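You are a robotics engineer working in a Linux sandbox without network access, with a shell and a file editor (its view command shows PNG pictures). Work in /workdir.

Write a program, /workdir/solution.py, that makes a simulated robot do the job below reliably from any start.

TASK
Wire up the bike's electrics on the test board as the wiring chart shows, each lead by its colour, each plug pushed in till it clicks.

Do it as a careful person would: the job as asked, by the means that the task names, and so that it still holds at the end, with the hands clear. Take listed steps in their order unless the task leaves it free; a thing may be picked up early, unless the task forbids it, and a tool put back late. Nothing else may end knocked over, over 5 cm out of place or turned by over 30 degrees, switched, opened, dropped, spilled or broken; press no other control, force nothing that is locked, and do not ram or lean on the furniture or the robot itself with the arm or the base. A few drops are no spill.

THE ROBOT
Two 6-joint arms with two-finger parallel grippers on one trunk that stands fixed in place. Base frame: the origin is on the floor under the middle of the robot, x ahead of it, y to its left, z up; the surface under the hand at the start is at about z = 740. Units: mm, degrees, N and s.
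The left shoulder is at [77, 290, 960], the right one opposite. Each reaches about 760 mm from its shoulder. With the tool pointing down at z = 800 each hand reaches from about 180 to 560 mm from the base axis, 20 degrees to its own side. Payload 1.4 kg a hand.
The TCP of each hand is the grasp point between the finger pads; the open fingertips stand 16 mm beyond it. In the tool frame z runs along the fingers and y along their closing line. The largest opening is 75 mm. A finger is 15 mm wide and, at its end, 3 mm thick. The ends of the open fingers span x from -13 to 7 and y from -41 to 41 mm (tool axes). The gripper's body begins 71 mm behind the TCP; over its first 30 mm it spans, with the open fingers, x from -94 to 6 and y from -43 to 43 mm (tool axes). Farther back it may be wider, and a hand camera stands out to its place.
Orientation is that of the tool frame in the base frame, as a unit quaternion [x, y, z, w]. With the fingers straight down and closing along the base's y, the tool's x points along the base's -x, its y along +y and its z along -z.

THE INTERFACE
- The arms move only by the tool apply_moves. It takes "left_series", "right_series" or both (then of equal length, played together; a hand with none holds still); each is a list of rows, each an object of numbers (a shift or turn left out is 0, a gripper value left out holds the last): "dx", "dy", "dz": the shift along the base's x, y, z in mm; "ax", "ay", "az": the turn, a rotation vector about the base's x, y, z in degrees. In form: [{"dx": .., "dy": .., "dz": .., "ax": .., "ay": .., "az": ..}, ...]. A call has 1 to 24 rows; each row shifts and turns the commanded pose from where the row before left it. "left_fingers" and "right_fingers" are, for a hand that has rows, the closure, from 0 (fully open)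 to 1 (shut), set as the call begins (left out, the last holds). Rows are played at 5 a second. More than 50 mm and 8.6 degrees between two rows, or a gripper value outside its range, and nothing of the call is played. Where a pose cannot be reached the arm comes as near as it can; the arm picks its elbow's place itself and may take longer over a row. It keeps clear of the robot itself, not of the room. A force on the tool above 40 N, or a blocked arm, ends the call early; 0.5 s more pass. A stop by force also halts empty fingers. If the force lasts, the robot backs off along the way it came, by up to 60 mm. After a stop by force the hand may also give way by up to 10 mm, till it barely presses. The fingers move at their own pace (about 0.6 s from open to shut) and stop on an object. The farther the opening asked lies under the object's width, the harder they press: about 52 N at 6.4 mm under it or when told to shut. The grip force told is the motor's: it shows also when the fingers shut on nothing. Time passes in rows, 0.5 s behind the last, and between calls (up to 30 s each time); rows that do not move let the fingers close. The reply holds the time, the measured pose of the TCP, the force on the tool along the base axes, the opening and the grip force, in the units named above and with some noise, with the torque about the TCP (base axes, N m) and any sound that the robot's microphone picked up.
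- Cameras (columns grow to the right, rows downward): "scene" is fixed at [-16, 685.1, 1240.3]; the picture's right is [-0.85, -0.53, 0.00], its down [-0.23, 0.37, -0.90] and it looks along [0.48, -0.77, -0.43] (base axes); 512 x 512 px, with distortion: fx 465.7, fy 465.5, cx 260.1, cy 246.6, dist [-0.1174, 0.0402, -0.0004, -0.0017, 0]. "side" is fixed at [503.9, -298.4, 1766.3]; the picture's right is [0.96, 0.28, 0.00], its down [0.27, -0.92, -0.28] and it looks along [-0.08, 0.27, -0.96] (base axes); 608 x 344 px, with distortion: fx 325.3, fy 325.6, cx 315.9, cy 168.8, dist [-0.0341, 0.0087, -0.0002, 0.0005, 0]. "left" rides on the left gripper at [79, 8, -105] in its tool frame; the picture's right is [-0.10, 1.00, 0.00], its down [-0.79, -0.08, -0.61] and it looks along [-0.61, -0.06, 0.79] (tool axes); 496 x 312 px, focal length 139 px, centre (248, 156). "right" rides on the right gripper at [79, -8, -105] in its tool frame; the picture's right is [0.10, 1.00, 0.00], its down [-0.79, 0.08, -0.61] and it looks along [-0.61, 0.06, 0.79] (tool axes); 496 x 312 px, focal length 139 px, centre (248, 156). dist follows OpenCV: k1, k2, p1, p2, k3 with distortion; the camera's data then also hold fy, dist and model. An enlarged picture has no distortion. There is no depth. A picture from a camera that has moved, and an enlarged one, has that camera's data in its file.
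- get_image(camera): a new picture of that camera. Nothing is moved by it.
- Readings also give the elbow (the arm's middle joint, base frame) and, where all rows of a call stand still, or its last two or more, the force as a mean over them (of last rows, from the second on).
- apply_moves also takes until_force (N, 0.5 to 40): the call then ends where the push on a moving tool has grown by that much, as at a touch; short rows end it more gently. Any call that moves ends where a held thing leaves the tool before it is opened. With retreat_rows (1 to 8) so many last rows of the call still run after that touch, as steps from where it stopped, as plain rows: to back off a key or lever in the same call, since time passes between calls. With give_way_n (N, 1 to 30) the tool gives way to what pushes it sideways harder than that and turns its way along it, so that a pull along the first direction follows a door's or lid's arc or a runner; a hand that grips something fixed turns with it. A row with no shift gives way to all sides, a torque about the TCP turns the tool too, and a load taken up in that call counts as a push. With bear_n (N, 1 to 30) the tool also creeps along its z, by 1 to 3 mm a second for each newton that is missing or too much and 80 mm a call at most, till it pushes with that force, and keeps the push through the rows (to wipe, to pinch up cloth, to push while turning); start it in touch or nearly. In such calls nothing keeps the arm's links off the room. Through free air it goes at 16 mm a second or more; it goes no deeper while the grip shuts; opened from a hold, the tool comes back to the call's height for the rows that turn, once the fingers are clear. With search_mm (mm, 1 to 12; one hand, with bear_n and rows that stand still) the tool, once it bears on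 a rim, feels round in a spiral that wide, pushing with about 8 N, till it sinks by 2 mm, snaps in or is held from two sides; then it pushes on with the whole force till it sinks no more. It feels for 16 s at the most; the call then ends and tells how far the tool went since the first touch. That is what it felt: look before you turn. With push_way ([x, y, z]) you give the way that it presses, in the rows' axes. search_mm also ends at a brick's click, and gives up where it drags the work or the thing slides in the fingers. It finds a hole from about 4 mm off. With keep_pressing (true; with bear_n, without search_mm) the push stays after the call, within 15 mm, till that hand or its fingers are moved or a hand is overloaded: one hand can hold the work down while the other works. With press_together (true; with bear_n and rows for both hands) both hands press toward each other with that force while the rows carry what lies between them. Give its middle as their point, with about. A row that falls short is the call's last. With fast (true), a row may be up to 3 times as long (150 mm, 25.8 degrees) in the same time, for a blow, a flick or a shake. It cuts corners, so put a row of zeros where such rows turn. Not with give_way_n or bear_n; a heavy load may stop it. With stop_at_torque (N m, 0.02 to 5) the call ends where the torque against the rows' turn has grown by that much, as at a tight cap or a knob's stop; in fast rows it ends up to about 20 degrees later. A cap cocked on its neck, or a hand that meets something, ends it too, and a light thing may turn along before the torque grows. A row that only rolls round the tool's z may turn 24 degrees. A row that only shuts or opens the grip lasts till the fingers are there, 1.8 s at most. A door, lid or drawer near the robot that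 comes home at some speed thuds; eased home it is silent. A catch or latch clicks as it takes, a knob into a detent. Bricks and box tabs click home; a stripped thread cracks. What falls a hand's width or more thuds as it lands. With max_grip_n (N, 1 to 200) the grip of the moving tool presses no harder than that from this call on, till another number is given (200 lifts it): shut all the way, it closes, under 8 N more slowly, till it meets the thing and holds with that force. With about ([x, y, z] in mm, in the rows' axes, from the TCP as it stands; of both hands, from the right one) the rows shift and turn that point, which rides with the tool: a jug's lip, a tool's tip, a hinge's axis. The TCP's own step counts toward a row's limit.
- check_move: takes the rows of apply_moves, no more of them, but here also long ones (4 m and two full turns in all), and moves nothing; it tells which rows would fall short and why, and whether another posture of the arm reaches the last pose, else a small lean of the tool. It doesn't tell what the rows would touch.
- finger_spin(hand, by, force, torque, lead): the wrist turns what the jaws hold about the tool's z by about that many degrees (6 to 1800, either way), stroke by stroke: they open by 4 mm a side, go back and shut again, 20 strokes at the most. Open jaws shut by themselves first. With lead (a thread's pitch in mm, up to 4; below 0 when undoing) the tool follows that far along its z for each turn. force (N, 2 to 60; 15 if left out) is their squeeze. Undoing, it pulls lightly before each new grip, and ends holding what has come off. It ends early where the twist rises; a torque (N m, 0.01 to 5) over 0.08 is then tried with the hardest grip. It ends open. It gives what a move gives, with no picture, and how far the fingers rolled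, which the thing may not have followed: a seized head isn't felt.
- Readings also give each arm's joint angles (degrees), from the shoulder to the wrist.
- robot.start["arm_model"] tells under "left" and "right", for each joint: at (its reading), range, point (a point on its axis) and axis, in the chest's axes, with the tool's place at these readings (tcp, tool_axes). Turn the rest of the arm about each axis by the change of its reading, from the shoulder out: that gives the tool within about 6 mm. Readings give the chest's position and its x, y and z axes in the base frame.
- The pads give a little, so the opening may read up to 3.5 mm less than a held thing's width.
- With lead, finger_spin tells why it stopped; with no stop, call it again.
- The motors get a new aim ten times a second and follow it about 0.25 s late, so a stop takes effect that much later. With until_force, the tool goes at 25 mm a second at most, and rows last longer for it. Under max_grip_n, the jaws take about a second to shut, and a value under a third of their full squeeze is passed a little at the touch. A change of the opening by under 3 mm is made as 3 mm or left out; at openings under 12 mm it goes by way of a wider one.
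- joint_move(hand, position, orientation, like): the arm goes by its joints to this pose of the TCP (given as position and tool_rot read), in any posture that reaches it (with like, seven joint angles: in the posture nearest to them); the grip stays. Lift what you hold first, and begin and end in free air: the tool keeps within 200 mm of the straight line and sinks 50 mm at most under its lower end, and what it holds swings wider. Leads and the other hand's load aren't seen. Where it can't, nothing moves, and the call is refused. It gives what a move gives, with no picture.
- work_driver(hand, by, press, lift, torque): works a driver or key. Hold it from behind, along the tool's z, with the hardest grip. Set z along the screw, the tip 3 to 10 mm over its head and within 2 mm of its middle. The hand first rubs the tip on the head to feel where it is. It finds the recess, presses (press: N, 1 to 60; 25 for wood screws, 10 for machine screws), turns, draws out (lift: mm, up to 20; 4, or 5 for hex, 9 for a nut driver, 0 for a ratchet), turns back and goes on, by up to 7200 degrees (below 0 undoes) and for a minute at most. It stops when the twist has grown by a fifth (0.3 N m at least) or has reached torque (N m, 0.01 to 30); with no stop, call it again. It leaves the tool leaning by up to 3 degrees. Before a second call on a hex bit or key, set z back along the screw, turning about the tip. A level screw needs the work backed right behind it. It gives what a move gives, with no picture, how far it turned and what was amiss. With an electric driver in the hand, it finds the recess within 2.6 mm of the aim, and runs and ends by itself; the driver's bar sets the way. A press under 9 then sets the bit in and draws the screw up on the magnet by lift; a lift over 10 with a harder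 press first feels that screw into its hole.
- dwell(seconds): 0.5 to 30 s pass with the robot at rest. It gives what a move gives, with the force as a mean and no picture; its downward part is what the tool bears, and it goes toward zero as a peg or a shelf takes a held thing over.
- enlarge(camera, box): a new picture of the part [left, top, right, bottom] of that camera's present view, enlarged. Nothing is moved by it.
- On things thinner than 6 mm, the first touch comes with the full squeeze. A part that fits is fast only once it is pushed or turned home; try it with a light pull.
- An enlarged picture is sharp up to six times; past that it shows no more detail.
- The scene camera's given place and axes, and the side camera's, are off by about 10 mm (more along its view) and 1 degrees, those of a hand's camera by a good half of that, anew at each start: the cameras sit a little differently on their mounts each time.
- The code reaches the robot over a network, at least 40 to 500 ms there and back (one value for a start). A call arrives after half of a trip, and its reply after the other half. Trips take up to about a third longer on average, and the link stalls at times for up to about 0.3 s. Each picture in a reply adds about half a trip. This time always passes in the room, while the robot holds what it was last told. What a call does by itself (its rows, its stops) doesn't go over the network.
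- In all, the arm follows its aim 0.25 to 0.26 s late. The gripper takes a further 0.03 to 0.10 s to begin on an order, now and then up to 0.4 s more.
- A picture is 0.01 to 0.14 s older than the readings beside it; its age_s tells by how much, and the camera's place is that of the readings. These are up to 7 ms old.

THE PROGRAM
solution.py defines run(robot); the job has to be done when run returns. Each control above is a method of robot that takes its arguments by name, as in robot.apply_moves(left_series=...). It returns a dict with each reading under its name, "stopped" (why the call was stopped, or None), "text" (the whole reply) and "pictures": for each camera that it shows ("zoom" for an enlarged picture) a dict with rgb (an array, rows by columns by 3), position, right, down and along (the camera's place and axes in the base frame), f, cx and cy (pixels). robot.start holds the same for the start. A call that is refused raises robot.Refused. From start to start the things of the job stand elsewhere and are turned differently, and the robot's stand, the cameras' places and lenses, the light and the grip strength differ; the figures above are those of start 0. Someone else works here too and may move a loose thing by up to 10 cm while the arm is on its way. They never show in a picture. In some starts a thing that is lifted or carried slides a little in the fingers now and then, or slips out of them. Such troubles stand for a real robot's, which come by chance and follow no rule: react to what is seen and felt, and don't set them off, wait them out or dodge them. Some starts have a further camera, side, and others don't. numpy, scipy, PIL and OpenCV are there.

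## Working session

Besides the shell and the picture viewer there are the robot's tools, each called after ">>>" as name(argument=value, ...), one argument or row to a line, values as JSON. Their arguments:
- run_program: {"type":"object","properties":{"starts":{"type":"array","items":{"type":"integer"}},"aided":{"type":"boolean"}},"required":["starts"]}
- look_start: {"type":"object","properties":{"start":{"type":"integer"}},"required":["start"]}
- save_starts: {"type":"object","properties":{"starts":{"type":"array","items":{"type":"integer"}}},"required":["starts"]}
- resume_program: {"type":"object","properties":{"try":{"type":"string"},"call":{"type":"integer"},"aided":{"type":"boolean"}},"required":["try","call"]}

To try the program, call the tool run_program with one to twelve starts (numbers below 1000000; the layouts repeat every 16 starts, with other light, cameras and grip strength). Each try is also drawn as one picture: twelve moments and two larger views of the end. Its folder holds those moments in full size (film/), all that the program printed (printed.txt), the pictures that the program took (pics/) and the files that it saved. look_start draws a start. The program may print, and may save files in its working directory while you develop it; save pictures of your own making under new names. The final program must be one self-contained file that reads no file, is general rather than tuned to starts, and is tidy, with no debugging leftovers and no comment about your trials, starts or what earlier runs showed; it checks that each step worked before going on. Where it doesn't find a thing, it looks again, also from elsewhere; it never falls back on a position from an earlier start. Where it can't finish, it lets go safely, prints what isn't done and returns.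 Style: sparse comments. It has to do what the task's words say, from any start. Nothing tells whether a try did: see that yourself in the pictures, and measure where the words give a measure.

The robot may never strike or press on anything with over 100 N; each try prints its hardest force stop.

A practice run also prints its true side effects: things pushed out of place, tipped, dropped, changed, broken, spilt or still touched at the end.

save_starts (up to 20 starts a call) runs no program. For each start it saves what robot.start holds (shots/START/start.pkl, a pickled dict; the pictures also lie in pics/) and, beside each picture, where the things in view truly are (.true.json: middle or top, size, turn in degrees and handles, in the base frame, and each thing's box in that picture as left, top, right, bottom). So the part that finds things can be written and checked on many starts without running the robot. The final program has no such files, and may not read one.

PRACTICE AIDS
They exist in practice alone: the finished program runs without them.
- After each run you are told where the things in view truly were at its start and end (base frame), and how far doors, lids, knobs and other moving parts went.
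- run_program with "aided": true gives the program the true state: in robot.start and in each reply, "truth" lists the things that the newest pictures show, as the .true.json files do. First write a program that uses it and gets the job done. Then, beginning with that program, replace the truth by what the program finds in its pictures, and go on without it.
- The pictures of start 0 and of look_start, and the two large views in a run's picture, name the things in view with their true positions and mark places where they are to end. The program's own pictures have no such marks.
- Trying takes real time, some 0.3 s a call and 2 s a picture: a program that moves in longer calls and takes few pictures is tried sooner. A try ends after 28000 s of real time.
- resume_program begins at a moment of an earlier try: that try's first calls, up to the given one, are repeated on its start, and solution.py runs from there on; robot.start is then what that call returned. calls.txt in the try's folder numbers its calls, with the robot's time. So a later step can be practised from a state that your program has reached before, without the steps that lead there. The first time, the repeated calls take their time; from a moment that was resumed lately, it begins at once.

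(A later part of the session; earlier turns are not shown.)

>>> run_program(
  starts=[50,51,52,53,54,55,56,57,58,59],
  aided=true,
)

```text
start 50: the program ran to its end; ended at 1049 s after 684 calls; force stops 2, the hardest at 40 N; side effects: none; picture: runs/038_start50/film.png
truly, at the start (base frame, mm): white lead middle [311.0, 81.0, 742.0]; white plug middle [419.0, 112.0, 746.0], turned -86.0 degrees; white plug middle [423.0, 65.0, 746.0], turned -86.0 degrees; purple lead middle [275.0, -198.0, 742.0]; purple plug middle [387.0, -187.0, 746.0], turned -97.0 degrees; purple plug middle [382.0, -235.0, 746.0], turned -97.0 degrees; orange lead middle [321.0, 379.0, 742.0]; orange plug middle [430.0, 407.0, 746.0], turned -88.0 degrees; orange plug middle [432.0, 359.0, 746.0], turned -88.0 degrees; red lead middle [335.0, -38.0, 743.0]; red plug middle [448.0, -53.0, 746.0], turned -104.0 degrees; red plug middle [431.0, -97.0, 746.0], turned -110.0 degrees; yellow lead middle [336.0, 229.0, 742.0]; yellow plug middle [438.0, 279.0, 746.0], turned -76.0 degrees; yellow plug middle [449.0, 232.0, 746.0], turned -76.0 degrees; blue lead middle [304.0, -281.0, 742.0]
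truly, at the end (base frame, mm): white lead middle [387.0, 257.0, 768.0]; white plug middle [479.0, 378.0, 778.0], turned -90.0 degrees; white plug middle [479.0, 134.0, 779.0], turned -90.0 degrees; purple lead middle [376.0, 262.0, 764.0]; purple plug middle [479.0, 220.0, 778.0], turned 91.0 degrees; purple plug middle [479.0, 287.0, 778.0], turned 108.0 degrees; orange lead middle [381.0, 110.0, 767.0]; orange plug middle [479.0, 30.0, 778.0], turned -90.0 degrees; orange plug middle [479.0, 177.0, 778.0], turned 61.0 degrees; red lead middle [389.0, -1.0, 764.0]; red plug middle [479.0, 73.0, 777.0], turned 90.0 degrees; red plug middle [479.0, -78.0, 778.0], turned 146.0 degrees; yellow lead middle [375.0, -111.0, 758.0]; yellow plug middle [479.0, -35.0, 778.0], turned -90.0 degrees; yellow plug middle [479.0, -184.0, 778.0], turned -90.0 degrees; blue lead middle [374.0, -216.0, 759.0]
All leads are plugged in.

start 51: the program ran to its end; ended at 1088 s after 726 calls; force stops 1, the hardest at 40 N; side effects: none; picture: runs/038_start51/film.png
truly, at the start (base frame, mm): white lead middle [333.0, 119.0, 742.0]; white plug middle [447.0, 116.0, 746.0], turned -104.0 degrees; white plug middle [435.0, 70.0, 746.0], turned -104.0 degrees; purple lead middle [289.0, -325.0, 743.0]; purple plug middle [368.0, -244.0, 746.0], turned -57.0 degrees; purple plug middle [395.0, -284.0, 747.0], turned -57.0 degrees; orange lead middle [372.0, 310.0, 742.0]; orange plug middle [483.0, 342.0, 746.0], turned -86.0 degrees; orange plug middle [481.0, 293.0, 746.0], turned -84.0 degrees; red lead middle [327.0, -129.0, 742.0]; red plug middle [440.0, -131.0, 746.0], turned -103.0 degrees; red plug middle [430.0, -178.0, 746.0], turned -103.0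 degrees; yellow lead middle [320.0, 233.0, 742.0]; yellow plug middle [425.0, 220.0, 746.0], turned -110.0 degrees; yellow plug middle [423.0, 178.0, 746.0], turned -115.0 degrees; blue lead middle [370.0, -375.0, 742.0]
truly, at the end (base frame, mm): white lead middle [442.0, 194.0, 764.0]; white plug middle [529.0, 328.0, 778.0], turned -90.0 degrees; white plug middle [529.0, 84.0, 779.0], turned -91.0 degrees; purple lead middle [425.0, 187.0, 766.0]; purple plug middle [529.0, 170.0, 779.0], turned 90.0 degrees; purple plug middle [529.0, 238.0, 778.0], turned 90.0 degrees; orange lead middle [426.0, 64.0, 758.0]; orange plug middle [529.0, 127.0, 778.0], turned -91.0 degrees; orange plug middle [529.0, -20.0, 778.0], turned -91.0 degrees; red lead middle [425.0, -52.0, 758.0]; red plug middle [529.0, 23.0, 778.0], turned -90.0 degrees; red plug middle [529.0, -128.0, 778.0], turned -90.0 degrees; yellow lead middle [425.0, -160.0, 758.0]; yellow plug middle [529.0, -85.0, 778.0], turned -90.0 degrees; yellow plug middle [529.0, -234.0, 778.0], turned -90.0 degrees; blue lead middle [425.0, -266.0, 759.0]
All leads are plugged in.

start 52: the program ran to its end; ended at 907 s after 550 calls; force stops 0; side effects: none; picture: runs/038_start52/film.png
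truly, at the start (base frame, mm): white lead middle [296.0, -27.0, 742.0]; white plug middle [402.0, 15.0, 746.0], turned -81.0 degrees; white plug middle [409.0, -32.0, 746.0], turned -81.0 degrees; purple lead middle [257.0, -363.0, 742.0]; purple plug middle [368.0, -341.0, 746.0], turned -91.0 degrees; purple plug middle [367.0, -389.0, 746.0], turned -91.0 degrees; orange lead middle [265.0, 209.0, 742.0]; orange plug middle [377.0, 221.0, 746.0], turned -96.0 degrees; orange plug middle [372.0, 173.0, 746.0], turned -96.0 degrees; red lead middle [316.0, -214.0, 742.0]; red plug middle [429.0, -217.0, 746.0], turned -103.0 degrees; red plug middle [418.0, -263.0, 746.0], turned -103.0 degrees; yellow lead middle [280.0, 129.0, 742.0]; yellow plug middle [393.0, 128.0, 746.0], turned -103.0 degrees; yellow plug middle [382.0, 81.0, 746.0], turned -103.0 degrees; blue lead middle [312.0, -480.0, 742.0]
truly, at the end (base frame, mm): white lead middle [389.0, 104.0, 760.0]; white plug middle [479.0, 228.0, 778.0], turned -90.0 degrees; white plug middle [479.0, -16.0, 778.0], turned -90.0 degrees; purple lead middle [433.0, 36.0, 772.0]; purple plug middle [477.0, 136.0, 778.0], turned -86.0 degrees; purple plug middle [479.0, 70.0, 778.0], turned -90.0 degrees; orange lead middle [390.0, -46.0, 761.0]; orange plug middle [479.0, 27.0, 778.0], turned 154.0 degrees; orange plug middle [479.0, -120.0, 778.0], turned -177.0 degrees; red lead middle [374.0, -154.0, 759.0]; red plug middle [479.0, -77.0, 777.0], turned -90.0 degrees; red plug middle [479.0, -228.0, 778.0], turned -90.0 degrees; yellow lead middle [375.0, -259.0, 758.0]; yellow plug middle [479.0, -185.0, 779.0], turned -90.0 degrees; yellow plug middle [479.0, -334.0, 778.0], turned -90.0 degrees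; blue lead middle [374.0, -365.0, 759.0]
All leads are plugged in.

start 53: the program ran to its end; ended at 856 s after 577 calls; force stops 0; side effects: none; picture: runs/038_start53/film.png
truly, at the start (base frame, mm): white lead middle [336.0, 169.0, 742.0]; white plug middle [449.0, 155.0, 746.0], turned -110.0 degrees; white plug middle [432.0, 110.0, 746.0], turned -110.0 degrees; purple lead middle [395.0, -161.0, 742.0]; purple plug middle [498.0, -206.0, 746.0], turned -125.0 degrees; purple plug middle [470.0, -245.0, 746.0], turned -125.0 degrees; orange lead middle [384.0, 396.0, 742.0]; orange plug middle [497.0, 385.0, 746.0], turned -108.0 degrees; orange plug middle [482.0, 339.0, 746.0], turned -108.0 degrees; red lead middle [252.0, -28.0, 741.0]; red plug middle [364.0, -45.0, 746.0], turned -110.0 degrees; red plug middle [348.0, -90.0, 746.0], turned -110.0 degrees; yellow lead middle [336.0, 240.0, 742.0]; yellow plug middle [448.0, 258.0, 746.0], turned -92.0 degrees; yellow plug middle [445.0, 210.0, 746.0], turned -93.0 degrees; blue lead middle [349.0, -337.0, 742.0]
truly, at the end (base frame, mm): white lead middle [437.0, 253.0, 763.0]; white plug middle [529.0, 378.0, 778.0], turned -88.0 degrees; white plug middle [529.0, 134.0, 778.0], turned -90.0 degrees; purple lead middle [421.0, 258.0, 759.0]; purple plug middle [529.0, 220.0, 777.0], turned -19.0 degrees; purple plug middle [529.0, 288.0, 777.0], turned 91.0 degrees; orange lead middle [425.0, 105.0, 758.0]; orange plug middle [529.0, 177.0, 778.0], turned -90.0 degrees; orange plug middle [529.0, 30.0, 778.0], turned -90.0 degrees; red lead middle [425.0, -3.0, 757.0]; red plug middle [529.0, 73.0, 778.0], turned -90.0 degrees; red plug middle [529.0, -78.0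, 777.0], turned -90.0 degrees; yellow lead middle [425.0, -107.0, 759.0]; yellow plug middle [529.0, -34.0, 778.0], turned -92.0 degrees; yellow plug middle [529.0, -183.0, 778.0], turned -90.0 degrees; blue lead middle [425.0, -215.0, 757.0]
All leads are plugged in.

start 54: the program ran to its end; ended at 844 s after 546 calls; force stops 1, the hardest at 40 N; side effects: none; picture: runs/038_start54/film.png
truly, at the start (base frame, mm): white lead middle [384.0, -28.0, 742.0]; white plug middle [472.0, 44.0, 746.0], turned -63.0 degrees; white plug middle [494.0, 1.0, 746.0], turned -63.0 degrees; purple lead middle [308.0, -252.0, 742.0]; purple plug middle [414.0, -214.0, 746.0], turned -83.0 degrees; purple plug middle [420.0, -262.0, 746.0], turned -83.0 degrees; orange lead middle [349.0, 329.0, 742.0]; orange plug middle [459.0, 305.0, 746.0], turned -115.0 degrees; orange plug middle [439.0, 261.0, 746.0], turned -115.0 degrees; red lead middle [368.0, -178.0, 742.0]; red plug middle [478.0, -150.0, 746.0], turned -88.0 degrees; red plug middle [479.0, -198.0, 746.0], turned -88.0 degrees; yellow lead middle [355.0, 128.0, 742.0]; yellow plug middle [467.0, 139.0, 746.0], turned -96.0 degrees; yellow plug middle [462.0, 92.0, 746.0], turned -96.0 degrees; blue lead middle [385.0, -382.0, 742.0]
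truly, at the end (base frame, mm): white lead middle [438.0, 157.0, 764.0]; white plug middle [529.0, 278.0, 778.0], turned -90.0 degrees; white plug middle [529.0, 34.0, 778.0], turned -90.0 degrees; purple lead middle [422.0, 153.0, 761.0]; purple plug middle [529.0, 120.0, 777.0], turned 90.0 degrees; purple plug middle [529.0, 188.0, 778.0], turned 91.0 degrees; orange lead middle [425.0, 5.0, 759.0]; orange plug middle [529.0, 77.0, 778.0], turned -90.0 degrees; orange plug middle [529.0, -70.0, 778.0], turned -91.0 degrees; red lead middle [425.0, -102.0, 756.0]; red plug middle [529.0, -27.0, 777.0], turned -91.0 degrees; red plug middle [529.0, -178.0, 777.0], turned -90.0 degrees; yellow lead middle [425.0, -210.0, 759.0]; yellow plug middle [529.0, -135.0, 778.0], turned -91.0 degrees; yellow plug middle [529.0, -283.0, 778.0], turned -90.0 degrees; blue lead middle [425.0, -315.0, 757.0]
All leads are plugged in.

start 55: the program ran to its end; ended at 1123 s after 685 calls; force stops 0; side effects: none; picture: runs/038_start55/film.png
truly, at the start (base frame, mm): white lead middle [362.0, 41.0, 743.0]; white plug middle [477.0, 48.0, 746.0], turned -93.0 degrees; white plug middle [465.0, 9.0, 746.0], turned -95.0 degrees; purple lead middle [258.0, -325.0, 742.0]; purple plug middle [352.0, -263.0, 746.0], turned -69.0 degrees; purple plug middle [369.0, -308.0, 746.0], turned -69.0 degrees; orange lead middle [334.0, 334.0, 742.0]; orange plug middle [443.0, 303.0, 746.0], turned -118.0 degrees; orange plug middle [420.0, 261.0, 746.0], turned -118.0 degrees; red lead middle [301.0, -124.0, 742.0]; red plug middle [411.0, -152.0, 746.0], turned -117.0 degrees; red plug middle [389.0, -195.0, 746.0], turned -117.0 degrees; yellow lead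 middle [362.0, 169.0, 742.0]; yellow plug middle [473.0, 187.0, 746.0], turned -93.0 degrees; yellow plug middle [470.0, 139.0, 746.0], turned -93.0 degrees; blue lead middle [280.0, -461.0, 742.0]
truly, at the end (base frame, mm): white lead middle [439.0, 157.0, 757.0]; white plug middle [529.0, 278.0, 778.0], turned -90.0 degrees; white plug middle [529.0, 35.0, 778.0], turned -92.0 degrees; purple lead middle [421.0, 157.0, 759.0]; purple plug middle [529.0, 188.0, 777.0], turned -91.0 degrees; purple plug middle [529.0, 120.0, 779.0], turned -90.0 degrees; orange lead middle [424.0, 6.0, 759.0]; orange plug middle [529.0, 78.0, 778.0], turned -91.0 degrees; orange plug middle [529.0, -69.0, 778.0], turned -93.0 degrees; red lead middle [425.0, -102.0, 757.0]; red plug middle [529.0, -27.0, 778.0], turned -90.0 degrees; red plug middle [529.0, -178.0, 778.0], turned -90.0 degrees; yellow lead middle [430.0, -217.0, 767.0]; yellow plug middle [529.0, -283.0, 779.0], turned 90.0 degrees; yellow plug middle [529.0, -135.0, 778.0], turned 6.0 degrees; blue lead middle [424.0, -316.0, 760.0]
All leads are plugged in.

start 56: the program ran to its end; ended at 1085 s after 765 calls; force stops 0; side effects: none; picture: runs/038_start56/film.png
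truly, at the start (base frame, mm): white lead middle [309.0, 160.0, 742.0]; white plug middle [422.0, 151.0, 746.0], turned -107.0 degrees; white plug middle [409.0, 105.0, 746.0], turned -107.0 degrees; purple lead middle [296.0, -180.0, 744.0]; purple plug middle [403.0, -220.0, 746.0], turned -124.0 degrees; purple plug middle [374.0, -259.0, 746.0], turned -121.0 degrees; orange lead middle [283.0, 389.0, 742.0]; orange plug middle [395.0, 400.0, 746.0], turned -96.0 degrees; orange plug middle [390.0, 352.0, 746.0], turned -96.0 degrees; red lead middle [270.0, -152.0, 743.0]; red plug middle [361.0, -90.0, 746.0], turned -71.0 degrees; red plug middle [386.0, -137.0, 746.0], turned -75.0 degrees; yellow lead middle [299.0, 241.0, 742.0]; yellow plug middle [404.0, 283.0, 746.0], turned -81.0 degrees; yellow plug middle [412.0, 235.0, 746.0], turned -81.0 degrees; blue lead middle [305.0, -333.0, 742.0]
truly, at the end (base frame, mm): white lead middle [463.0, 287.0, 774.0]; white plug middle [479.0, 135.0, 778.0], turned 88.0 degrees; white plug middle [479.0, 378.0, 777.0], turned -89.0 degrees; purple lead middle [370.0, 254.0, 763.0]; purple plug middle [479.0, 220.0, 778.0], turned 90.0 degrees; purple plug middle [476.0, 288.0, 778.0], turned 89.0 degrees; orange lead middle [375.0, 104.0, 759.0]; orange plug middle [479.0, 177.0, 778.0], turned -90.0 degrees; orange plug middle [479.0, 30.0, 779.0], turned -90.0 degrees; red lead middle [375.0, -3.0, 758.0]; red plug middle [479.0, 73.0, 778.0], turned -90.0 degrees; red plug middle [479.0, -78.0, 778.0], turned -90.0 degrees; yellow lead middle [375.0, -110.0, 757.0]; yellow plug middle [479.0, -35.0, 777.0], turned -89.0 degrees; yellow plug middle [479.0, -183.0, 778.0], turned -90.0 degrees; blue lead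 middle [375.0, -216.0, 758.0]
All leads are plugged in.

start 57: the program ran to its end; ended at 1089 s after 630 calls; force stops 0; side effects: none; picture: runs/038_start57/film.png
truly, at the start (base frame, mm): white lead middle [342.0, 54.0, 742.0]; white plug middle [450.0, 80.0, 746.0], turned -88.0 degrees; white plug middle [454.0, 40.0, 746.0], turned -91.0 degrees; purple lead middle [377.0, -309.0, 742.0]; purple plug middle [489.0, -304.0, 746.0], turned -100.0 degrees; purple plug middle [481.0, -352.0, 746.0], turned -100.0 degrees; orange lead middle [363.0, 309.0, 742.0]; orange plug middle [476.0, 317.0, 746.0], turned -98.0 degrees; orange plug middle [469.0, 270.0, 746.0], turned -98.0 degrees; red lead middle [388.0, -187.0, 742.0]; red plug middle [500.0, -174.0, 746.0], turned -96.0 degrees; red plug middle [495.0, -222.0, 746.0], turned -96.0 degrees; yellow lead middle [345.0, 123.0, 742.0]; yellow plug middle [450.0, 174.0, 746.0], turned -73.0 degrees; yellow plug middle [454.0, 129.0, 746.0], turned -76.0 degrees; blue lead middle [333.0, -421.0, 742.0]
truly, at the end (base frame, mm): white lead middle [439.0, 160.0, 762.0]; white plug middle [529.0, 278.0, 778.0], turned -89.0 degrees; white plug middle [529.0, 34.0, 778.0], turned 25.0 degrees; purple lead middle [426.0, 139.0, 759.0]; purple plug middle [529.0, 188.0, 779.0], turned -90.0 degrees; purple plug middle [529.0, 120.0, 778.0], turned -90.0 degrees; orange lead middle [425.0, 6.0, 759.0]; orange plug middle [529.0, 77.0, 778.0], turned -90.0 degrees; orange plug middle [529.0, -70.0, 778.0], turned -91.0 degrees; red lead middle [425.0, -101.0, 758.0]; red plug middle [529.0, -27.0, 778.0], turned -90.0 degrees; red plug middle [529.0, -178.0, 778.0], turned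 -90.0 degrees; yellow lead middle [425.0, -211.0, 756.0]; yellow plug middle [529.0, -135.0, 777.0], turned -89.0 degrees; yellow plug middle [529.0, -283.0, 778.0], turned -90.0 degrees; blue lead middle [424.0, -316.0, 758.0]
All leads are plugged in.

start 58: the program ran to its end; ended at 926 s after 549 calls; force stops 0; side effects: none; picture: runs/038_start58/film.png
truly, at the start (base frame, mm): white lead middle [340.0, 152.0, 742.0]; white plug middle [451.0, 173.0, 746.0], turned -91.0 degrees; white plug middle [450.0, 125.0, 746.0], turned -91.0 degrees; purple lead middle [245.0, -276.0, 742.0]; purple plug middle [345.0, -222.0, 746.0], turned -74.0 degrees; purple plug middle [358.0, -268.0, 746.0], turned -74.0 degrees; orange lead middle [297.0, 385.0, 742.0]; orange plug middle [409.0, 388.0, 746.0], turned -101.0 degrees; orange plug middle [401.0, 341.0, 746.0], turned -101.0 degrees; red lead middle [280.0, -112.0, 742.0]; red plug middle [389.0, -80.0, 746.0], turned -86.0 degrees; red plug middle [392.0, -128.0, 746.0], turned -86.0 degrees; yellow lead middle [324.0, 301.0, 742.0]; yellow plug middle [434.0, 274.0, 746.0], turned -116.0 degrees; yellow plug middle [413.0, 231.0, 746.0], turned -116.0 degrees; blue lead middle [309.0, -352.0, 742.0]
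truly, at the end (base frame, mm): white lead middle [387.0, 256.0, 774.0]; white plug middle [479.0, 378.0, 778.0], turned -90.0 degrees; white plug middle [479.0, 134.0, 778.0], turned -90.0 degrees; purple lead middle [371.0, 260.0, 767.0]; purple plug middle [479.0, 220.0, 778.0], turned 178.0 degrees; purple plug middle [479.0, 288.0, 778.0], turned 4.0 degrees; orange lead middle [375.0, 104.0, 760.0]; orange plug middle [479.0, 177.0, 779.0], turned -90.0 degrees; orange plug middle [479.0, 30.0, 778.0], turned -90.0 degrees; red lead middle [375.0, -2.0, 756.0]; red plug middle [479.0, 73.0, 778.0], turned -89.0 degrees; red plug middle [479.0, -78.0, 777.0], turned -90.0 degrees; yellow lead middle [375.0, -108.0, 761.0]; yellow plug middle [479.0, -183.0, 777.0], turned 90.0 degrees; yellow plug middle [479.0, -35.0, 777.0], turned 90.0 degrees; blue lead middle [374.0, -214.0, 759.0]
All leads are plugged in.

start 59: the program ran to its end; ended at 1357 s after 908 calls; force stops 0; side effects: none; picture: runs/038_start59/film.png
truly, at the start (base frame, mm): white lead middle [385.0, 16.0, 742.0]; white plug middle [498.0, 23.0, 746.0], turned -98.0 degrees; white plug middle [491.0, -24.0, 746.0], turned -99.0 degrees; purple lead middle [263.0, -410.0, 742.0]; purple plug middle [339.0, -324.0, 746.0], turned -53.0 degrees; purple plug middle [364.0, -363.0, 746.0], turned -54.0 degrees; orange lead middle [385.0, 295.0, 742.0]; orange plug middle [500.0, 282.0, 746.0], turned -115.0 degrees; orange plug middle [479.0, 238.0, 746.0], turned -115.0 degrees; red lead middle [383.0, -229.0, 742.0]; red plug middle [494.0, -205.0, 746.0], turned -90.0 degrees; red plug middle [494.0, -253.0, 746.0], turned -90.0 degrees; yellow lead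 middle [393.0, 124.0, 742.0]; yellow plug middle [503.0, 148.0, 746.0], turned -90.0 degrees; yellow plug middle [504.0, 100.0, 746.0], turned -90.0 degrees; blue lead middle [338.0, -464.0, 744.0]
truly, at the end (base frame, mm): white lead middle [439.0, 106.0, 758.0]; white plug middle [529.0, 228.0, 778.0], turned -90.0 degrees; white plug middle [529.0, -16.0, 777.0], turned -90.0 degrees; purple lead middle [421.0, 99.0, 758.0]; purple plug middle [529.0, 138.0, 778.0], turned -90.0 degrees; purple plug middle [529.0, 70.0, 778.0], turned -90.0 degrees; orange lead middle [425.0, -51.0, 759.0]; orange plug middle [529.0, 27.0, 778.0], turned -90.0 degrees; orange plug middle [529.0, -120.0, 777.0], turned -90.0 degrees; red lead middle [425.0, -153.0, 758.0]; red plug middle [529.0, -77.0, 778.0], turned -90.0 degrees; red plug middle [529.0, -228.0, 778.0], turned -90.0 degrees; yellow lead middle [535.0, 19.0, 758.0]; yellow plug middle [523.0, 132.0, 746.0], turned -55.0 degrees; yellow plug middle [510.0, 119.0, 746.0], turned 77.0 degrees; blue lead middle [425.0, -366.0, 768.0]
Not done: yellow
```

```bash
cd /workdir && ls && wc -l src/*.py && python3 brief.py 038 52 56 59 | head -150
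```

```text
aims.py
brief.py
cap.py
cap2.py
dev
errm.py
final.py
geo.pkl
geo.py
geo2.py
geo3.py
grab.py
kin.py
lib.py
mk.sh
mont.py
old
pics
pics.py
runs
sel.py
sel2.py
sfm.py
shots
show.py
solution.py
src
src_017
src_032
src_036
src_037
start0
state.py
state2.py
surv
t1.py
t10.py
t11.py
t12.py
t13.py
t14.py
t15.py
t16.py
t17.py
t18.py
t19.py
t2.py
t20.py
t21.py
t22.py
t23.py
t24.py
t25.py
t26.py
t27.py
t28.py
t29.py
t3.py
t30.py
t31.py
t32.py
t33.py
t34.py
t35.py
t36.py
t37.py
t38.py
t39.py
t4.py
t40.py
t41.py
t5.py
t50.py
t51.py
t52.py
t53.py
t54.py
t55.py
t56.py
t57.py
t6.py
t60.py
t61.py
t62.py
t63.py
t64.py
t65.py
t66.py
t7.py
t70.py
t71.py
t72.py
t73.py
t74.py
t75.py
t76.py
t77.py
t78.py
t79.py
t8.py
t80.py
t81.py
t82.py
t9.py
truecam.pkl
v
  239 src/10_base.py
  207 src/20_board.py
  310 src/30_plug.py
  185 src/40_arm.py
   90 src/50_survey.py
  305 src/60_hand.py
  345 src/70_job.py
 1681 total
52 n=550 t=906 cpu=19 | 42p22 yR10 ok1 | 70p26 yR7 ok1 | 97p31 pR2 [107 TESTDROP hoisted] THUD [109 plug slipped from fingers] | 126p40 pR2 ok1 | 155p44 pL1 ok1 | 182p48 bR12 ok1 | 210p52 bR9 ok1 | 237p57 gR11 [247 TESTDROP hanging] THUD [250 plug slipped from fingers] | 253p60 gR13 [259 fingers did not get down beside green ] | 263p63 gR13 ok1 | 290p67 gR11 ok1 | 317p72 oL3 [331 TESTDROP sight] x0(24) [341 plug slipped from fingers] | 346p76 oR6 ok1 | 375p80 oR3 ok1 | 405p86 wL0 ok1 | 433p90 wL4 x1(4) ok1 | 474p95 rR8 ok1 | 502p99 rR5 ok1

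56 n=765 t=1085 cpu=29 | 42p22 rR8 ok1 | 70p26 rL5 ok1 | 101p32 yL7 [110 TESTDROP hoisted] THUD [112 plug slipped from fingers] [118 yellow lead cannot be got at] | 123p38 yL7 ok1 | 151p42 yR10 [153 yellow plug lies otherwise than expected] | 157p44 yR10 [159 yellow plug lies otherwise than expected] | 163p46 UNPLUG7 POP put | 178p48 yR10 ok1 | 206p52 yR7 ok1 | 234p57 wL0 [244 TESTDROP hanging] THUD [247 plug slipped from fingers] | 250p60 TUGw391.0 | 266p62 wL4 ok1 | 294p66 wL0 ok1 | 323p71 pL1 ok1 | 352p75 pL2 [354 something lies on or beside purple plug] | 356p77 pL2 put [369 purple plug did not go in] | 371p80 pL2 [383 TESTDROP sight] x0(27) [393 plug slipped from fingers] | 397p84 UNPLUG1 POP put | 412p86 pL2 ok1 | 440p90 pL1 ok1 | 468p95 bR12 ok1 | 497p99 bR9 ok1 | 523p104 gR13 ok1 | 550p108 gR11 ok1 | 579p113 oL3 ok1 | 607p117 oL6 ok1 | 654p139 PRESS1 | 665p140 PRESS7 | 698p160 PRESS1 | 730p180 PRESS7

59 n=908 t=1357 cpu=63 | 38p21 rR8 ok1 | 66p25 rR5 ok1 | 100p31 yR10 [116 TESTDROP hoisted] THUD [118 plug slipped from fingers] [126 yellow lead cannot be got at] [133 yellow lead cannot be got at] [139 yellow lead cannot be got at] [145 yellow lead cannot be got at] [151 yellow lead cannot be got at] | 155p51 wL0 ok1 | 182p55 wL4 ok1 | 209p60 pR2 ok1 | 243p65 pL1 ok1 | 269p69 bR12 [280 TESTDROP hanging] THUD [283 plug slipped from fingers] | 286p72 bR9 ok1 | 314p76 bR12 ok1 | 342p81 gR13 [363 TESTDROP sight] x0(25) [373 plug slipped from fingers] | 377p86 gR13 ok1 | 407p90 gR11 ok1 | 436p95 oL3 ok1 | 465p99 oR6 ok1 [492 yellow lead cannot be got at] [498 yellow lead cannot be got at] [504 yellow lead cannot be got at] [510 yellow lead cannot be got at] [516 yellow lead cannot be got at] [522 yellow lead cannot be got at] [528 yellow lead cannot be got at] [534 yellow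 lead cannot be got at] [540 yellow lead cannot be got at] [546 yellow lead cannot be got at] [552 yellow lead cannot be got at] [558 yellow lead cannot be got at] [564 yellow lead cannot be got at] [570 yellow lead cannot be got at] [576 yellow lead cannot be got at] [582 yellow lead cannot be got at] [588 yellow lead cannot be got at] [594 yellow lead cannot be got at] [600 yellow lead cannot be got at] [606 yellow lead cannot be got at] [612 yellow lead cannot be got at] [618 yellow lead cannot be got at] [624 yellow lead cannot be got at] [630 yellow lead cannot be got at] [636 yellow lead cannot be got at] [642 yellow lead cannot be got at] [648 yellow lead cannot be got at] [654 yellow lead cannot be got at] [660 yellow lead cannot be got at] [666 yellow lead cannot be got at] [672 yellow lead cannot be got at] [678 yellow lead cannot be got at] [685 yellow lead cannot be got at] [691 yellow lead cannot be got at] [697 yellow lead cannot be got at] [703 yellow lead cannot be got at] [709 yellow lead cannot be got at] [715 yellow lead cannot be got at] [721 yellow lead cannot be got at] [727 yellow lead cannot be got at] [733 yellow lead cannot be got at] [739 yellow lead cannot be got at] [745 yellow lead cannot be got at] [751 yellow lead cannot be got at] [757 yellow lead cannot be got at] [763 yellow lead cannot be got at] [769 yellow lead cannot be got at] [775 yellow lead cannot be got at] [781 yellow lead cannot be got at] [787 yellow lead cannot be got at] [793 yellow lead cannot be got at] [799 yellow lead cannot be got at] [805 yellow lead cannot be got at] [811 yellow lead cannot be got at] [817 yellow lead cannot be got at] [823 yellow lead cannot be got at] [829 yellow lead cannot be got at] [835 yellow lead cannot be got at] [841 yellow lead cannot be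 got at] [847 yellow lead cannot be got at] [853 yellow lead cannot be got at] [859 yellow lead cannot be got at] [865 yellow lead cannot be got at] [871 yellow lead cannot be got at] [877 yellow lead cannot be got at] [883 yellow lead cannot be got at] [889 yellow lead cannot be got at] [895 yellow lead cannot be got at] [901 yellow lead cannot be got at] [907 yellow lead cannot be got at]
```

```bash
cd /workdir && cat src/70_job.py
```

```text
BENCH_BOX = [100, 0, 396, 186]
LANE = 95.
MOVES = 90
GROUPS = [range(0, 4), range(3, 8), range(6, 11), range(9, 14)]


class Bench(Hands):
    """Keeps track of the loose plugs, the cords and the free room."""

    def __init__(self, robot):
        super().__init__(robot)
        self.loose, self.looked = [], None
        self.map = {name: np.zeros(MAP_POINTS.shape[:2], np.float32) for name in COLOURS + ['mat']}

    def sockets_of(self, colour):
        return [i for i, name in enumerate(self.chart) if name == colour]

    def open_sockets(self, colour):
        return [i for i in self.sockets_of(colour) if i not in self.filled]

    def open_colours(self):
        return [colour for colour in COLOURS if self.open_sockets(colour)]

    def plugs_of(self, colour, sure=.4):
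        plugs = sorted([p for p in self.loose if p.colour == colour and p.score > sure], key=lambda p: -p.score)
        return plugs[:len(self.open_sockets(colour))]

    def side_arm(self, y):
        working = [arm for arm in self.arms if arm not in self.parked]
        return working[0] if len(working) == 1 and working[0].side * y > -70 else self.arms[int(y < 0)]

    def scan(self, y, back=150., height=190., arm=None):
        """Looks down on the bench and renews what is known of that part."""
        ends = self.world.sockets()[[-1, 0], 1]
        y = np.clip(y, ends[0] + 50, ends[1] + 20)
        arm = arm or self.side_arm(y)
        self.use(arm)
        arm.travel(arm.within_reach(tool([self.world.board[0] - back, y, BENCH + height], 0, 5)), opening=75)
        view, board = arm.look(BENCH_BOX), inverse(self.world.frame())
        maps, seen = bench_map(view, self.world, 2.)
        seen &= np.abs(MAP_POINTS[..., 1] - apply(board, view.camera[:3, 3])[1]) < 260
        for name, layer in maps.items():
            self.map[name][seen] = layer[seen]
        covered = cv2.erode(seen.astype(np.uint8), disc(14))

        def in_view(plug):
            return on_map(covered, apply(board, plug.pose[:3, 3])) > 0

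        found = find_plugs(view, self.world, self.open_colours())
        kept = [plug for plug in self.loose if not in_view(plug)]
        self.loose = kept + [plug for plug in found if in_view(plug) or all(distance(plug.pose, old.pose) > 25 for old in kept)]
        self.looked = view.camera[1, 3]
        note('scan', found=[(p.colour, p.pose, p.score, max(p.cover, p.crowding)) for p in found])

    def search(self, colour):
        """The loose plugs of a lead, freshly seen; looks from more and more places till they are found."""
        known = [plug.pose[1, 3] for plug in self.plugs_of(colour, .3)] or self.world.sockets()[self.sockets_of(colour), 1]
        near = np.mean(known)
        looks = [(near, 150, 190), (near + 60, 220, 170), (near - 60, 100, 160)]
        looks += [(y, back, 190) for back in (130, 240) for y in self.world.sockets()[[1, 5, 8, 12], 1]]
        for number, look in enumerate(looks):
            self.scan(*look)
            plugs = self.plugs_of(colour, .6 if number < 2 else .4)
            if len(plugs) == len(self.open_sockets(colour)) or (plugs and number):
                break
        return plugs

    def trail(self, colour, plug):
        """The cord behind a plug, in the board's frame."""
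        tail = inverse(self.world.frame()) @ plug @ pose(TAIL, turn('z', 180))
        return [tail] + follow_cord(self.map[colour], tail[:3, 3], heading(tail[:3, 0]))

    def bend(self, plug):
        """The side to which a lead curves from this plug on, 1 for the left. It lies flat again only if that is kept."""
        turning = wrap(np.diff([heading(step[:3, 0]) for step in self.trail(plug.colour, plug.pose)])).sum()
        for other in self.plugs_of(plug.colour):
            turning -= 70 * np.sign(np.cross(plug.pose[:3, 0] + other.pose[:3, 0], other.pose[:3, 3] - plug.pose[:3, 3])[2])
        return 1 if turning < 0 else -1

    def free_spot(self, colour, y, suits, partner=None, side=0, angles=(0,)):
        """The best bare place near y for a plug of a lifted lead, on one side of the lane where its partner is."""
        frame = self.world.frame()
        bare = (cv2.GaussianBlur(self.map['mat'], (0, 0), .8) > .5) | (cv2.dilate(self.map[colour], disc(4)) > .5)
        room = ndimage.minimum_filter1d(cv2.distanceTransform(bare.astype(np.uint8), cv2.DIST_L2, 3), 45, axis=0, origin=10)[::12, ::4]
        depth, places = -MAP_POINTS[::12, ::4, 0], apply(frame, MAP_POINTS[::12, ::4] + BODY[2] * UP)
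        cost = np.abs(places[..., 1] - y) + .8 * np.abs(depth - LANE) + 9 * np.maximum(36 - room, 0) + 20 * np.maximum(20 - room, 0)
        cost += 1e4 * ((depth < 78) | (places[..., 0] < 365))
        if partner is not None:
            apart = side * (places[..., 1] - partner)
            cost += 12 * np.clip(60 - apart, 0, 120) + 1e4 * ((np.abs(apart) < 32) | (np.abs(apart) > 220))
        for angle in angles:
            left = cost.copy()
            for _ in range(60):
                i, j = np.unravel_index(left.argmin(), left.shape)
                spot = pose(places[i, j], turn('z', self.world.facing + angle))
                if left[i, j] < 1e4 and suits(spot):
                    note('spot', cost=left[i, j], spot=spot)
                    return spot
                left[max(i - 1, 0):i + 2, max(j - 3, 0):j + 4] = np.inf
        return None

    def check(self):
        """Looks along the board for plugs that have come out. Returns the sockets whose plugs stand out beyond their neighbours."""
        self.rig.popped, proud = False, set()
        for group in GROUPS[::self.side_arm(0).side]:
            sockets, y = sorted(self.filled.intersection(group)), self.world.sockets()[group, 1].mean()
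            if not sockets:
                continue
            arm, depths = self.side_arm(y), {}
            self.use(arm)
            arm.travel(arm.within_reach(tool([self.world.board[0] - 66, y, BENCH + 150], 0, 28)), opening=75, still=3)
            for socket in sockets:
                plug, share = self.seated_plug(arm.look_at(self.home(socket)[:3, 3], 28), socket)
                note('depth', socket=socket, share=share, off=None if plug is None else difference(plug, self.home(socket)))
                if plug is not None:
                    depths[socket] = apply(inverse(self.home(socket)), plug[:3, 3])[0]
            if len(depths) > 2:
                proud |= {socket for socket, depth in depths.items() if depth < np.median(list(depths.values())) - 1.5}
        return proud


class Wiring(Bench):
    """Decides which plug goes where next, and keeps at it till the board matches the chart."""

    def __init__(self, robot):
        super().__init__(robot)
        self.served, self.current, self.missed = {}, None, []
        self.setbacks, self.restarts, self.pressed = (collections.Counter() for _ in range(3))

    def burial(self, first, later):
        """How much a lead, once plugged in, will be in the way of another that is still loose."""
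        a, b = self.world.sockets()[self.sockets_of(first)]
        depth = 35 + .43 * np.sqrt(CORD ** 2 - (a - b) @ (a - b))
        t = np.linspace(-1, 1, 161)[:, None]
        cord = (a + b) / 2 + t * (a - b) / 2 - depth * np.sqrt(1 - np.abs(t) ** 1.5) * way(self.world.facing)
        near = [np.exp(-(np.linalg.norm((cord - p.pose[:3, 3])[:, :2], axis=1).min() / 35) ** 2) for p in self.plugs_of(later)]
        trails = [step[:2, 3] for p in self.plugs_of(later) for step in self.trail(later, p.pose)]
        gaps = np.linalg.norm(apply(inverse(self.world.frame()), cord)[:, None, :2] - np.reshape(trails, (-1, 2)), axis=-1)
        return sum(near) + 2 * min(near, default=0) + np.exp(-(gaps.min(initial=99) / 20) ** 2)

    def next_colour(self):
        """A lead that was begun goes first and a troublesome one waits; else the order that buries the least."""
        def rank(colour):
            return (self.setbacks[colour] + 2 * self.restarts[colour]) // 6, colour != self.current, len(self.open_sockets(colour))

        colours = sorted(self.open_colours(), key=rank)
        if rank(colours[0])[1:] != (True, 2):
            return colours[0]
        burial = {pair: self.burial(*pair) for pair in itertools.permutations(colours, 2)}
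        orders = (order for order in itertools.permutations(colours) if rank(order[0]) == rank(colours[0]))
        return min(orders, key=lambda order: sum(burial[pair] for pair in itertools.combinations(order, 2)))[0]

    def lands(self, arm, load, spot, takers):
        return any(self.can_take(taker, spot) for taker in takers) and self.landing(arm, load, spot) is not None

    def plan(self, arm, colour, side):
        """For a lead that is lifted whole: the socket for the held plug, None if the other arm must go on, and the spot for the other."""
        ys = self.world.sockets()[:, 1]
        first, second = self.sockets_of(colour)[::-side]
        if arm in self.served[first]:
            lane, y, takers = ys[first], ys[first] + np.clip(ys[second] - ys[first], -95, 95), self.served[second]
        else:
            first, lane, y, takers = None, None, 40. * side - 60. * arm.side, [other for other in self.arms if other is not arm]
        if abs(y - self.looked) > 130:
            self.scan(y, arm=arm)
        spot = self.free_spot(colour, y, lambda spot: self.lands(arm, WHOLE_LEAD, spot, takers), lane, side)
        note('plan', colour=colour, hand=arm.hand, socket=first, spot=spot, side=side)
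        if spot is None:
            raise Trouble(f'there is no room for the {colour} lead')
        return first, spot

    def put_down(self, arm, colour, side=0):
        """Lays the held plug on a bare place near by, if so wished on one side of its partner."""
        ahead, y = way(self.world.facing), arm.tool[1, 3]
        gap = (self.world.frame()[:3, 3] - apply(arm.tool @ self.held, PIN_TIP)) @ ahead
        if gap < 15:
            arm.move(shifted(arm.tool, (gap - 25) * ahead), pace=8)
        lanes = [self.world.sockets()[i, 1] for i in self.sockets_of(colour) if i in self.filled]
        partner = next(iter(lanes + [plug.pose[1, 3] for plug in self.plugs_of(colour)]), None)
        if partner is not None:
            side = side or np.sign(y - partner)
            y = partner + side * np.clip(side * (y - partner), 85, 130)
        spot = self.free_spot(colour, y, lambda spot: self.can_take(arm, spot), partner, side, (0, -35 * arm.side))
        note('put', colour=colour, spot=spot)
        if spot is None:
            raise Trouble(f'there is no room to lay the {colour} plug down')
        self.lay_down(arm, spot)
        self.loose.append(Plug(colour, spot, .5))

    def cord_grips(self, colour, plugs):
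        """Places where the cord can be pinched, best first, each with the length of the lead's longer part."""
        frame, grips = self.world.frame(), []
        clearest = MAP_POINTS.reshape(-1, 3)[(cv2.blur(self.map[colour], (3, 3)) * cv2.blur(self.map['mat'], (41, 41))).argmax()]
        starts = [plug.pose for plug in plugs] or [frame @ pose(clearest, turn('z', angle)) @ pose(-TAIL, np.eye(3)) for angle in range(0, 360, 90)]
        cords = np.max([self.map[name] for name in COLOURS], 0)
        beside = patch(np.arange(-12, 13, 2), np.r_[-16:-5:2, 6:17:2], 0)
        for start in starts:
            for k, cord in enumerate(self.trail(colour, start)[4:-1], 4):
                length = 25 + max(6 * k, CORD - 6 * k)
                near = on_map(cords, apply(cord, beside)).mean() + .3 * (1 - on_map(self.map['mat'], apply(cord, beside)).mean())
                if on_map(self.map[colour], cord[:3, 3]) > .3 and (frame @ cord)[0, 3] > 265:
                    grips.append((8 * near - length / 100, frame @ cord, length))
        return [grip[1:] for grip in sorted(grips, key=lambda grip: grip[0]) if self.untried(grip[1], 1)]

    def untried(self, place, allowed):
        return sum(distance(place, old) < 12 for old in self.missed) < allowed

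    def tug(self, colour, plugs):
        """Lifts a lead by its cord when neither plug can be gripped, and lands one of them in the open."""
        for cord, length in self.cord_grips(colour, plugs)[:60:2]:
            arms = sorted(self.arms, key=lambda arm: -arm.side * cord[1, 3])
            senses = sorted([cord, cord @ nudge([0, 0, 0, 0, 0, 180])], key=lambda sense: -sense[0, 0])
            holds = (hold for hold in itertools.product(arms, senses, (20., 35.)) if self.can_take(*hold[:2], bite=0, tilt=hold[2]))
            arm, cord, tilt = next(holds, (None,) * 3)
            load = Load(TOE, length, 20.)
            spot = arm and self.free_spot(colour, cord[1, 3], lambda spot: self.lands(arm, load, spot, self.arms))
            if spot is not None:
                note('tug', colour=colour, hand=arm.hand, cord=cord, length=length, tilt=tilt, spot=spot)
                self.use(arm)
                self.missed.append(cord)
                self.pinch(arm, colour, cord, tilt)
                self.loose = [other for other in self.loose if other.colour != colour] + [Plug(colour, spot, .5)]
                self.hoist(arm, load, cord[:3, 3], spot)
                side = np.sign(arm.chain.point[0, 1] - spot[1, 3])
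                arm.travel(arm.within_reach(tool([spot[0, 3] - 40, spot[1, 3] + 110 * side, BENCH + 50], 0, 20)), pace=25)
                self.let_go(arm)
                return
        self.missed = []
        raise Trouble(f'the {colour} lead cannot be got at')

    def choose(self, colour, plugs):
        """The plug that is best taken, the arm for it and the side of the lead's other end; None if no plug can be taken."""
        sockets, options = self.open_sockets(colour), []
        for plug, arm in itertools.product(plugs, self.arms if len(sockets) == 2 else self.served[sockets[0]]):
            hemmed = max(plug.cover, plug.crowding)
            if hemmed < 2.5 + self.setbacks[colour] / 2 and self.untried(plug.pose, 2) and self.can_take(arm, plug.pose):
                side = self.bend(plug) * (-1) ** (self.restarts[colour] // 2)
                cost = hemmed - plug.score - plug.pose[0, 0] - arm.side * plug.pose[1, 3] / 300 + 2 * (not self.untried(plug.pose, 1))
                if len(sockets) == 2:
                    cost += 2 * (arm not in self.served[sockets[side > 0]]) + .25 * side * arm.side
                options.append((cost, plug, arm, side))
        return min(options, key=lambda option: option[0])[1:] if options else None

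    def restart(self, colour):
        """Unplugs a lead whose loose end cannot be got at, so that it can be lifted whole again."""
        socket, = self.filled.intersection(self.sockets_of(colour))
        self.restarts[colour] += 1
        self.setbacks[colour] = 0
        note('unplug', colour=colour, socket=socket)
        self.unplug(self.served[socket][0], socket)
        self.put_down(self.served[socket][0], colour)

    def advance(self, colour):
        """One move toward having this lead plugged in."""
        plugs, sockets = self.search(colour), self.open_sockets(colour)
        choice = self.choose(colour, plugs)
        if len(sockets) == 1 and (choice is None or self.setbacks[colour] >= 3):
            return self.restart(colour)
        if choice is None or self.setbacks[colour] % 5 == 4:
            self.tug(colour, plugs)
            self.setbacks[colour] += 1
            return
        plug, arm, side = choice
        self.use(arm)
        socket, spot = self.plan(arm, colour, side) if len(sockets) == 2 else (sockets[0], None)
        note('take', colour=colour, hand=arm.hand, plug=plug.pose, socket=socket)
        self.missed.append(plug.pose)
        firm = self.pick(arm, plug, self.setbacks[colour])
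        self.missed.pop()
        self.loose = [other for other in self.loose if other.colour != colour]
        if spot is not None:
            foot = next((other for other in plugs if other is not plug), plug)
            self.loose.append(Plug(colour, spot, .5))
            self.hoist(arm, WHOLE_LEAD, apply(foot.pose, PIN_TIP / 2), spot)
        if socket is None or not firm:
            self.put_down(arm, colour, -side * (spot is not None))
        if socket is not None:
            if not firm or not self.plug_in(arm, socket):
                raise Trouble(f'the {colour} plug did not go in')
            self.setbacks[colour] = 0

    def recover(self, colour):
        """Lays down what is held and frees the hands."""
        for arm in self.arms:
            if arm not in self.parked:
                with contextlib.suppress(Trouble):
                    if self.held is not None and self.open_sockets(colour):
                        self.still_holds(arm)
                        self.put_down(arm, colour)
                with contextlib.suppress(Trouble):
                    if arm.tool[2, 3] < BENCH + 65:
                        self.let_go(arm)
                    elif arm.opening < 20:
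                        arm.grip(OPENING)
        self.held = None

    def prepare(self):
        self.chart = self.survey()
        for socket, hole in enumerate(self.world.sockets()):
            arms = sorted(self.arms, key=lambda arm: -arm.side * hole[1])
            self.served[socket] = [arm for arm in arms if self.serves(arm, socket)] or arms[:1]
        for y in self.world.sockets()[[11, 7, 2], 1]:
            self.scan(y)

    def work(self):
        self.prepare()
        for _ in range(MOVES):
            try:
                if self.rig.popped or not self.open_colours():
                    proud = [socket for socket in self.check() if self.pressed[socket] < 2]
                    if not self.open_colours():
                        if not proud:
                            break
                        for socket in sorted(proud):
                            self.current = self.chart[socket]
                            self.pressed[socket] += 1
                            note('press', socket=socket)
                            self.press_home(self.served[socket][0], socket)
                        continue
                self.current = self.next_colour()
                self.advance(self.current)
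            except Trouble as trouble:
                note('trouble', colour=self.current, text=str(trouble))
                self.setbacks[self.current] += 1
                self.recover(self.current)


def run(robot):
    job = Wiring(robot)
    try:
        job.work()
    except Trouble as trouble:
        print('Stopped:', trouble)
    for arm in job.arms:
        with contextlib.suppress(Trouble):
            if job.chart is not None:
                job.park(arm)
    if job.chart is None:
        print('Not done: no lead is plugged in.')
    elif job.open_colours():
        print('Not done:', ', '.join(job.open_colours()))
    else:
        print('All leads are plugged in.')
```

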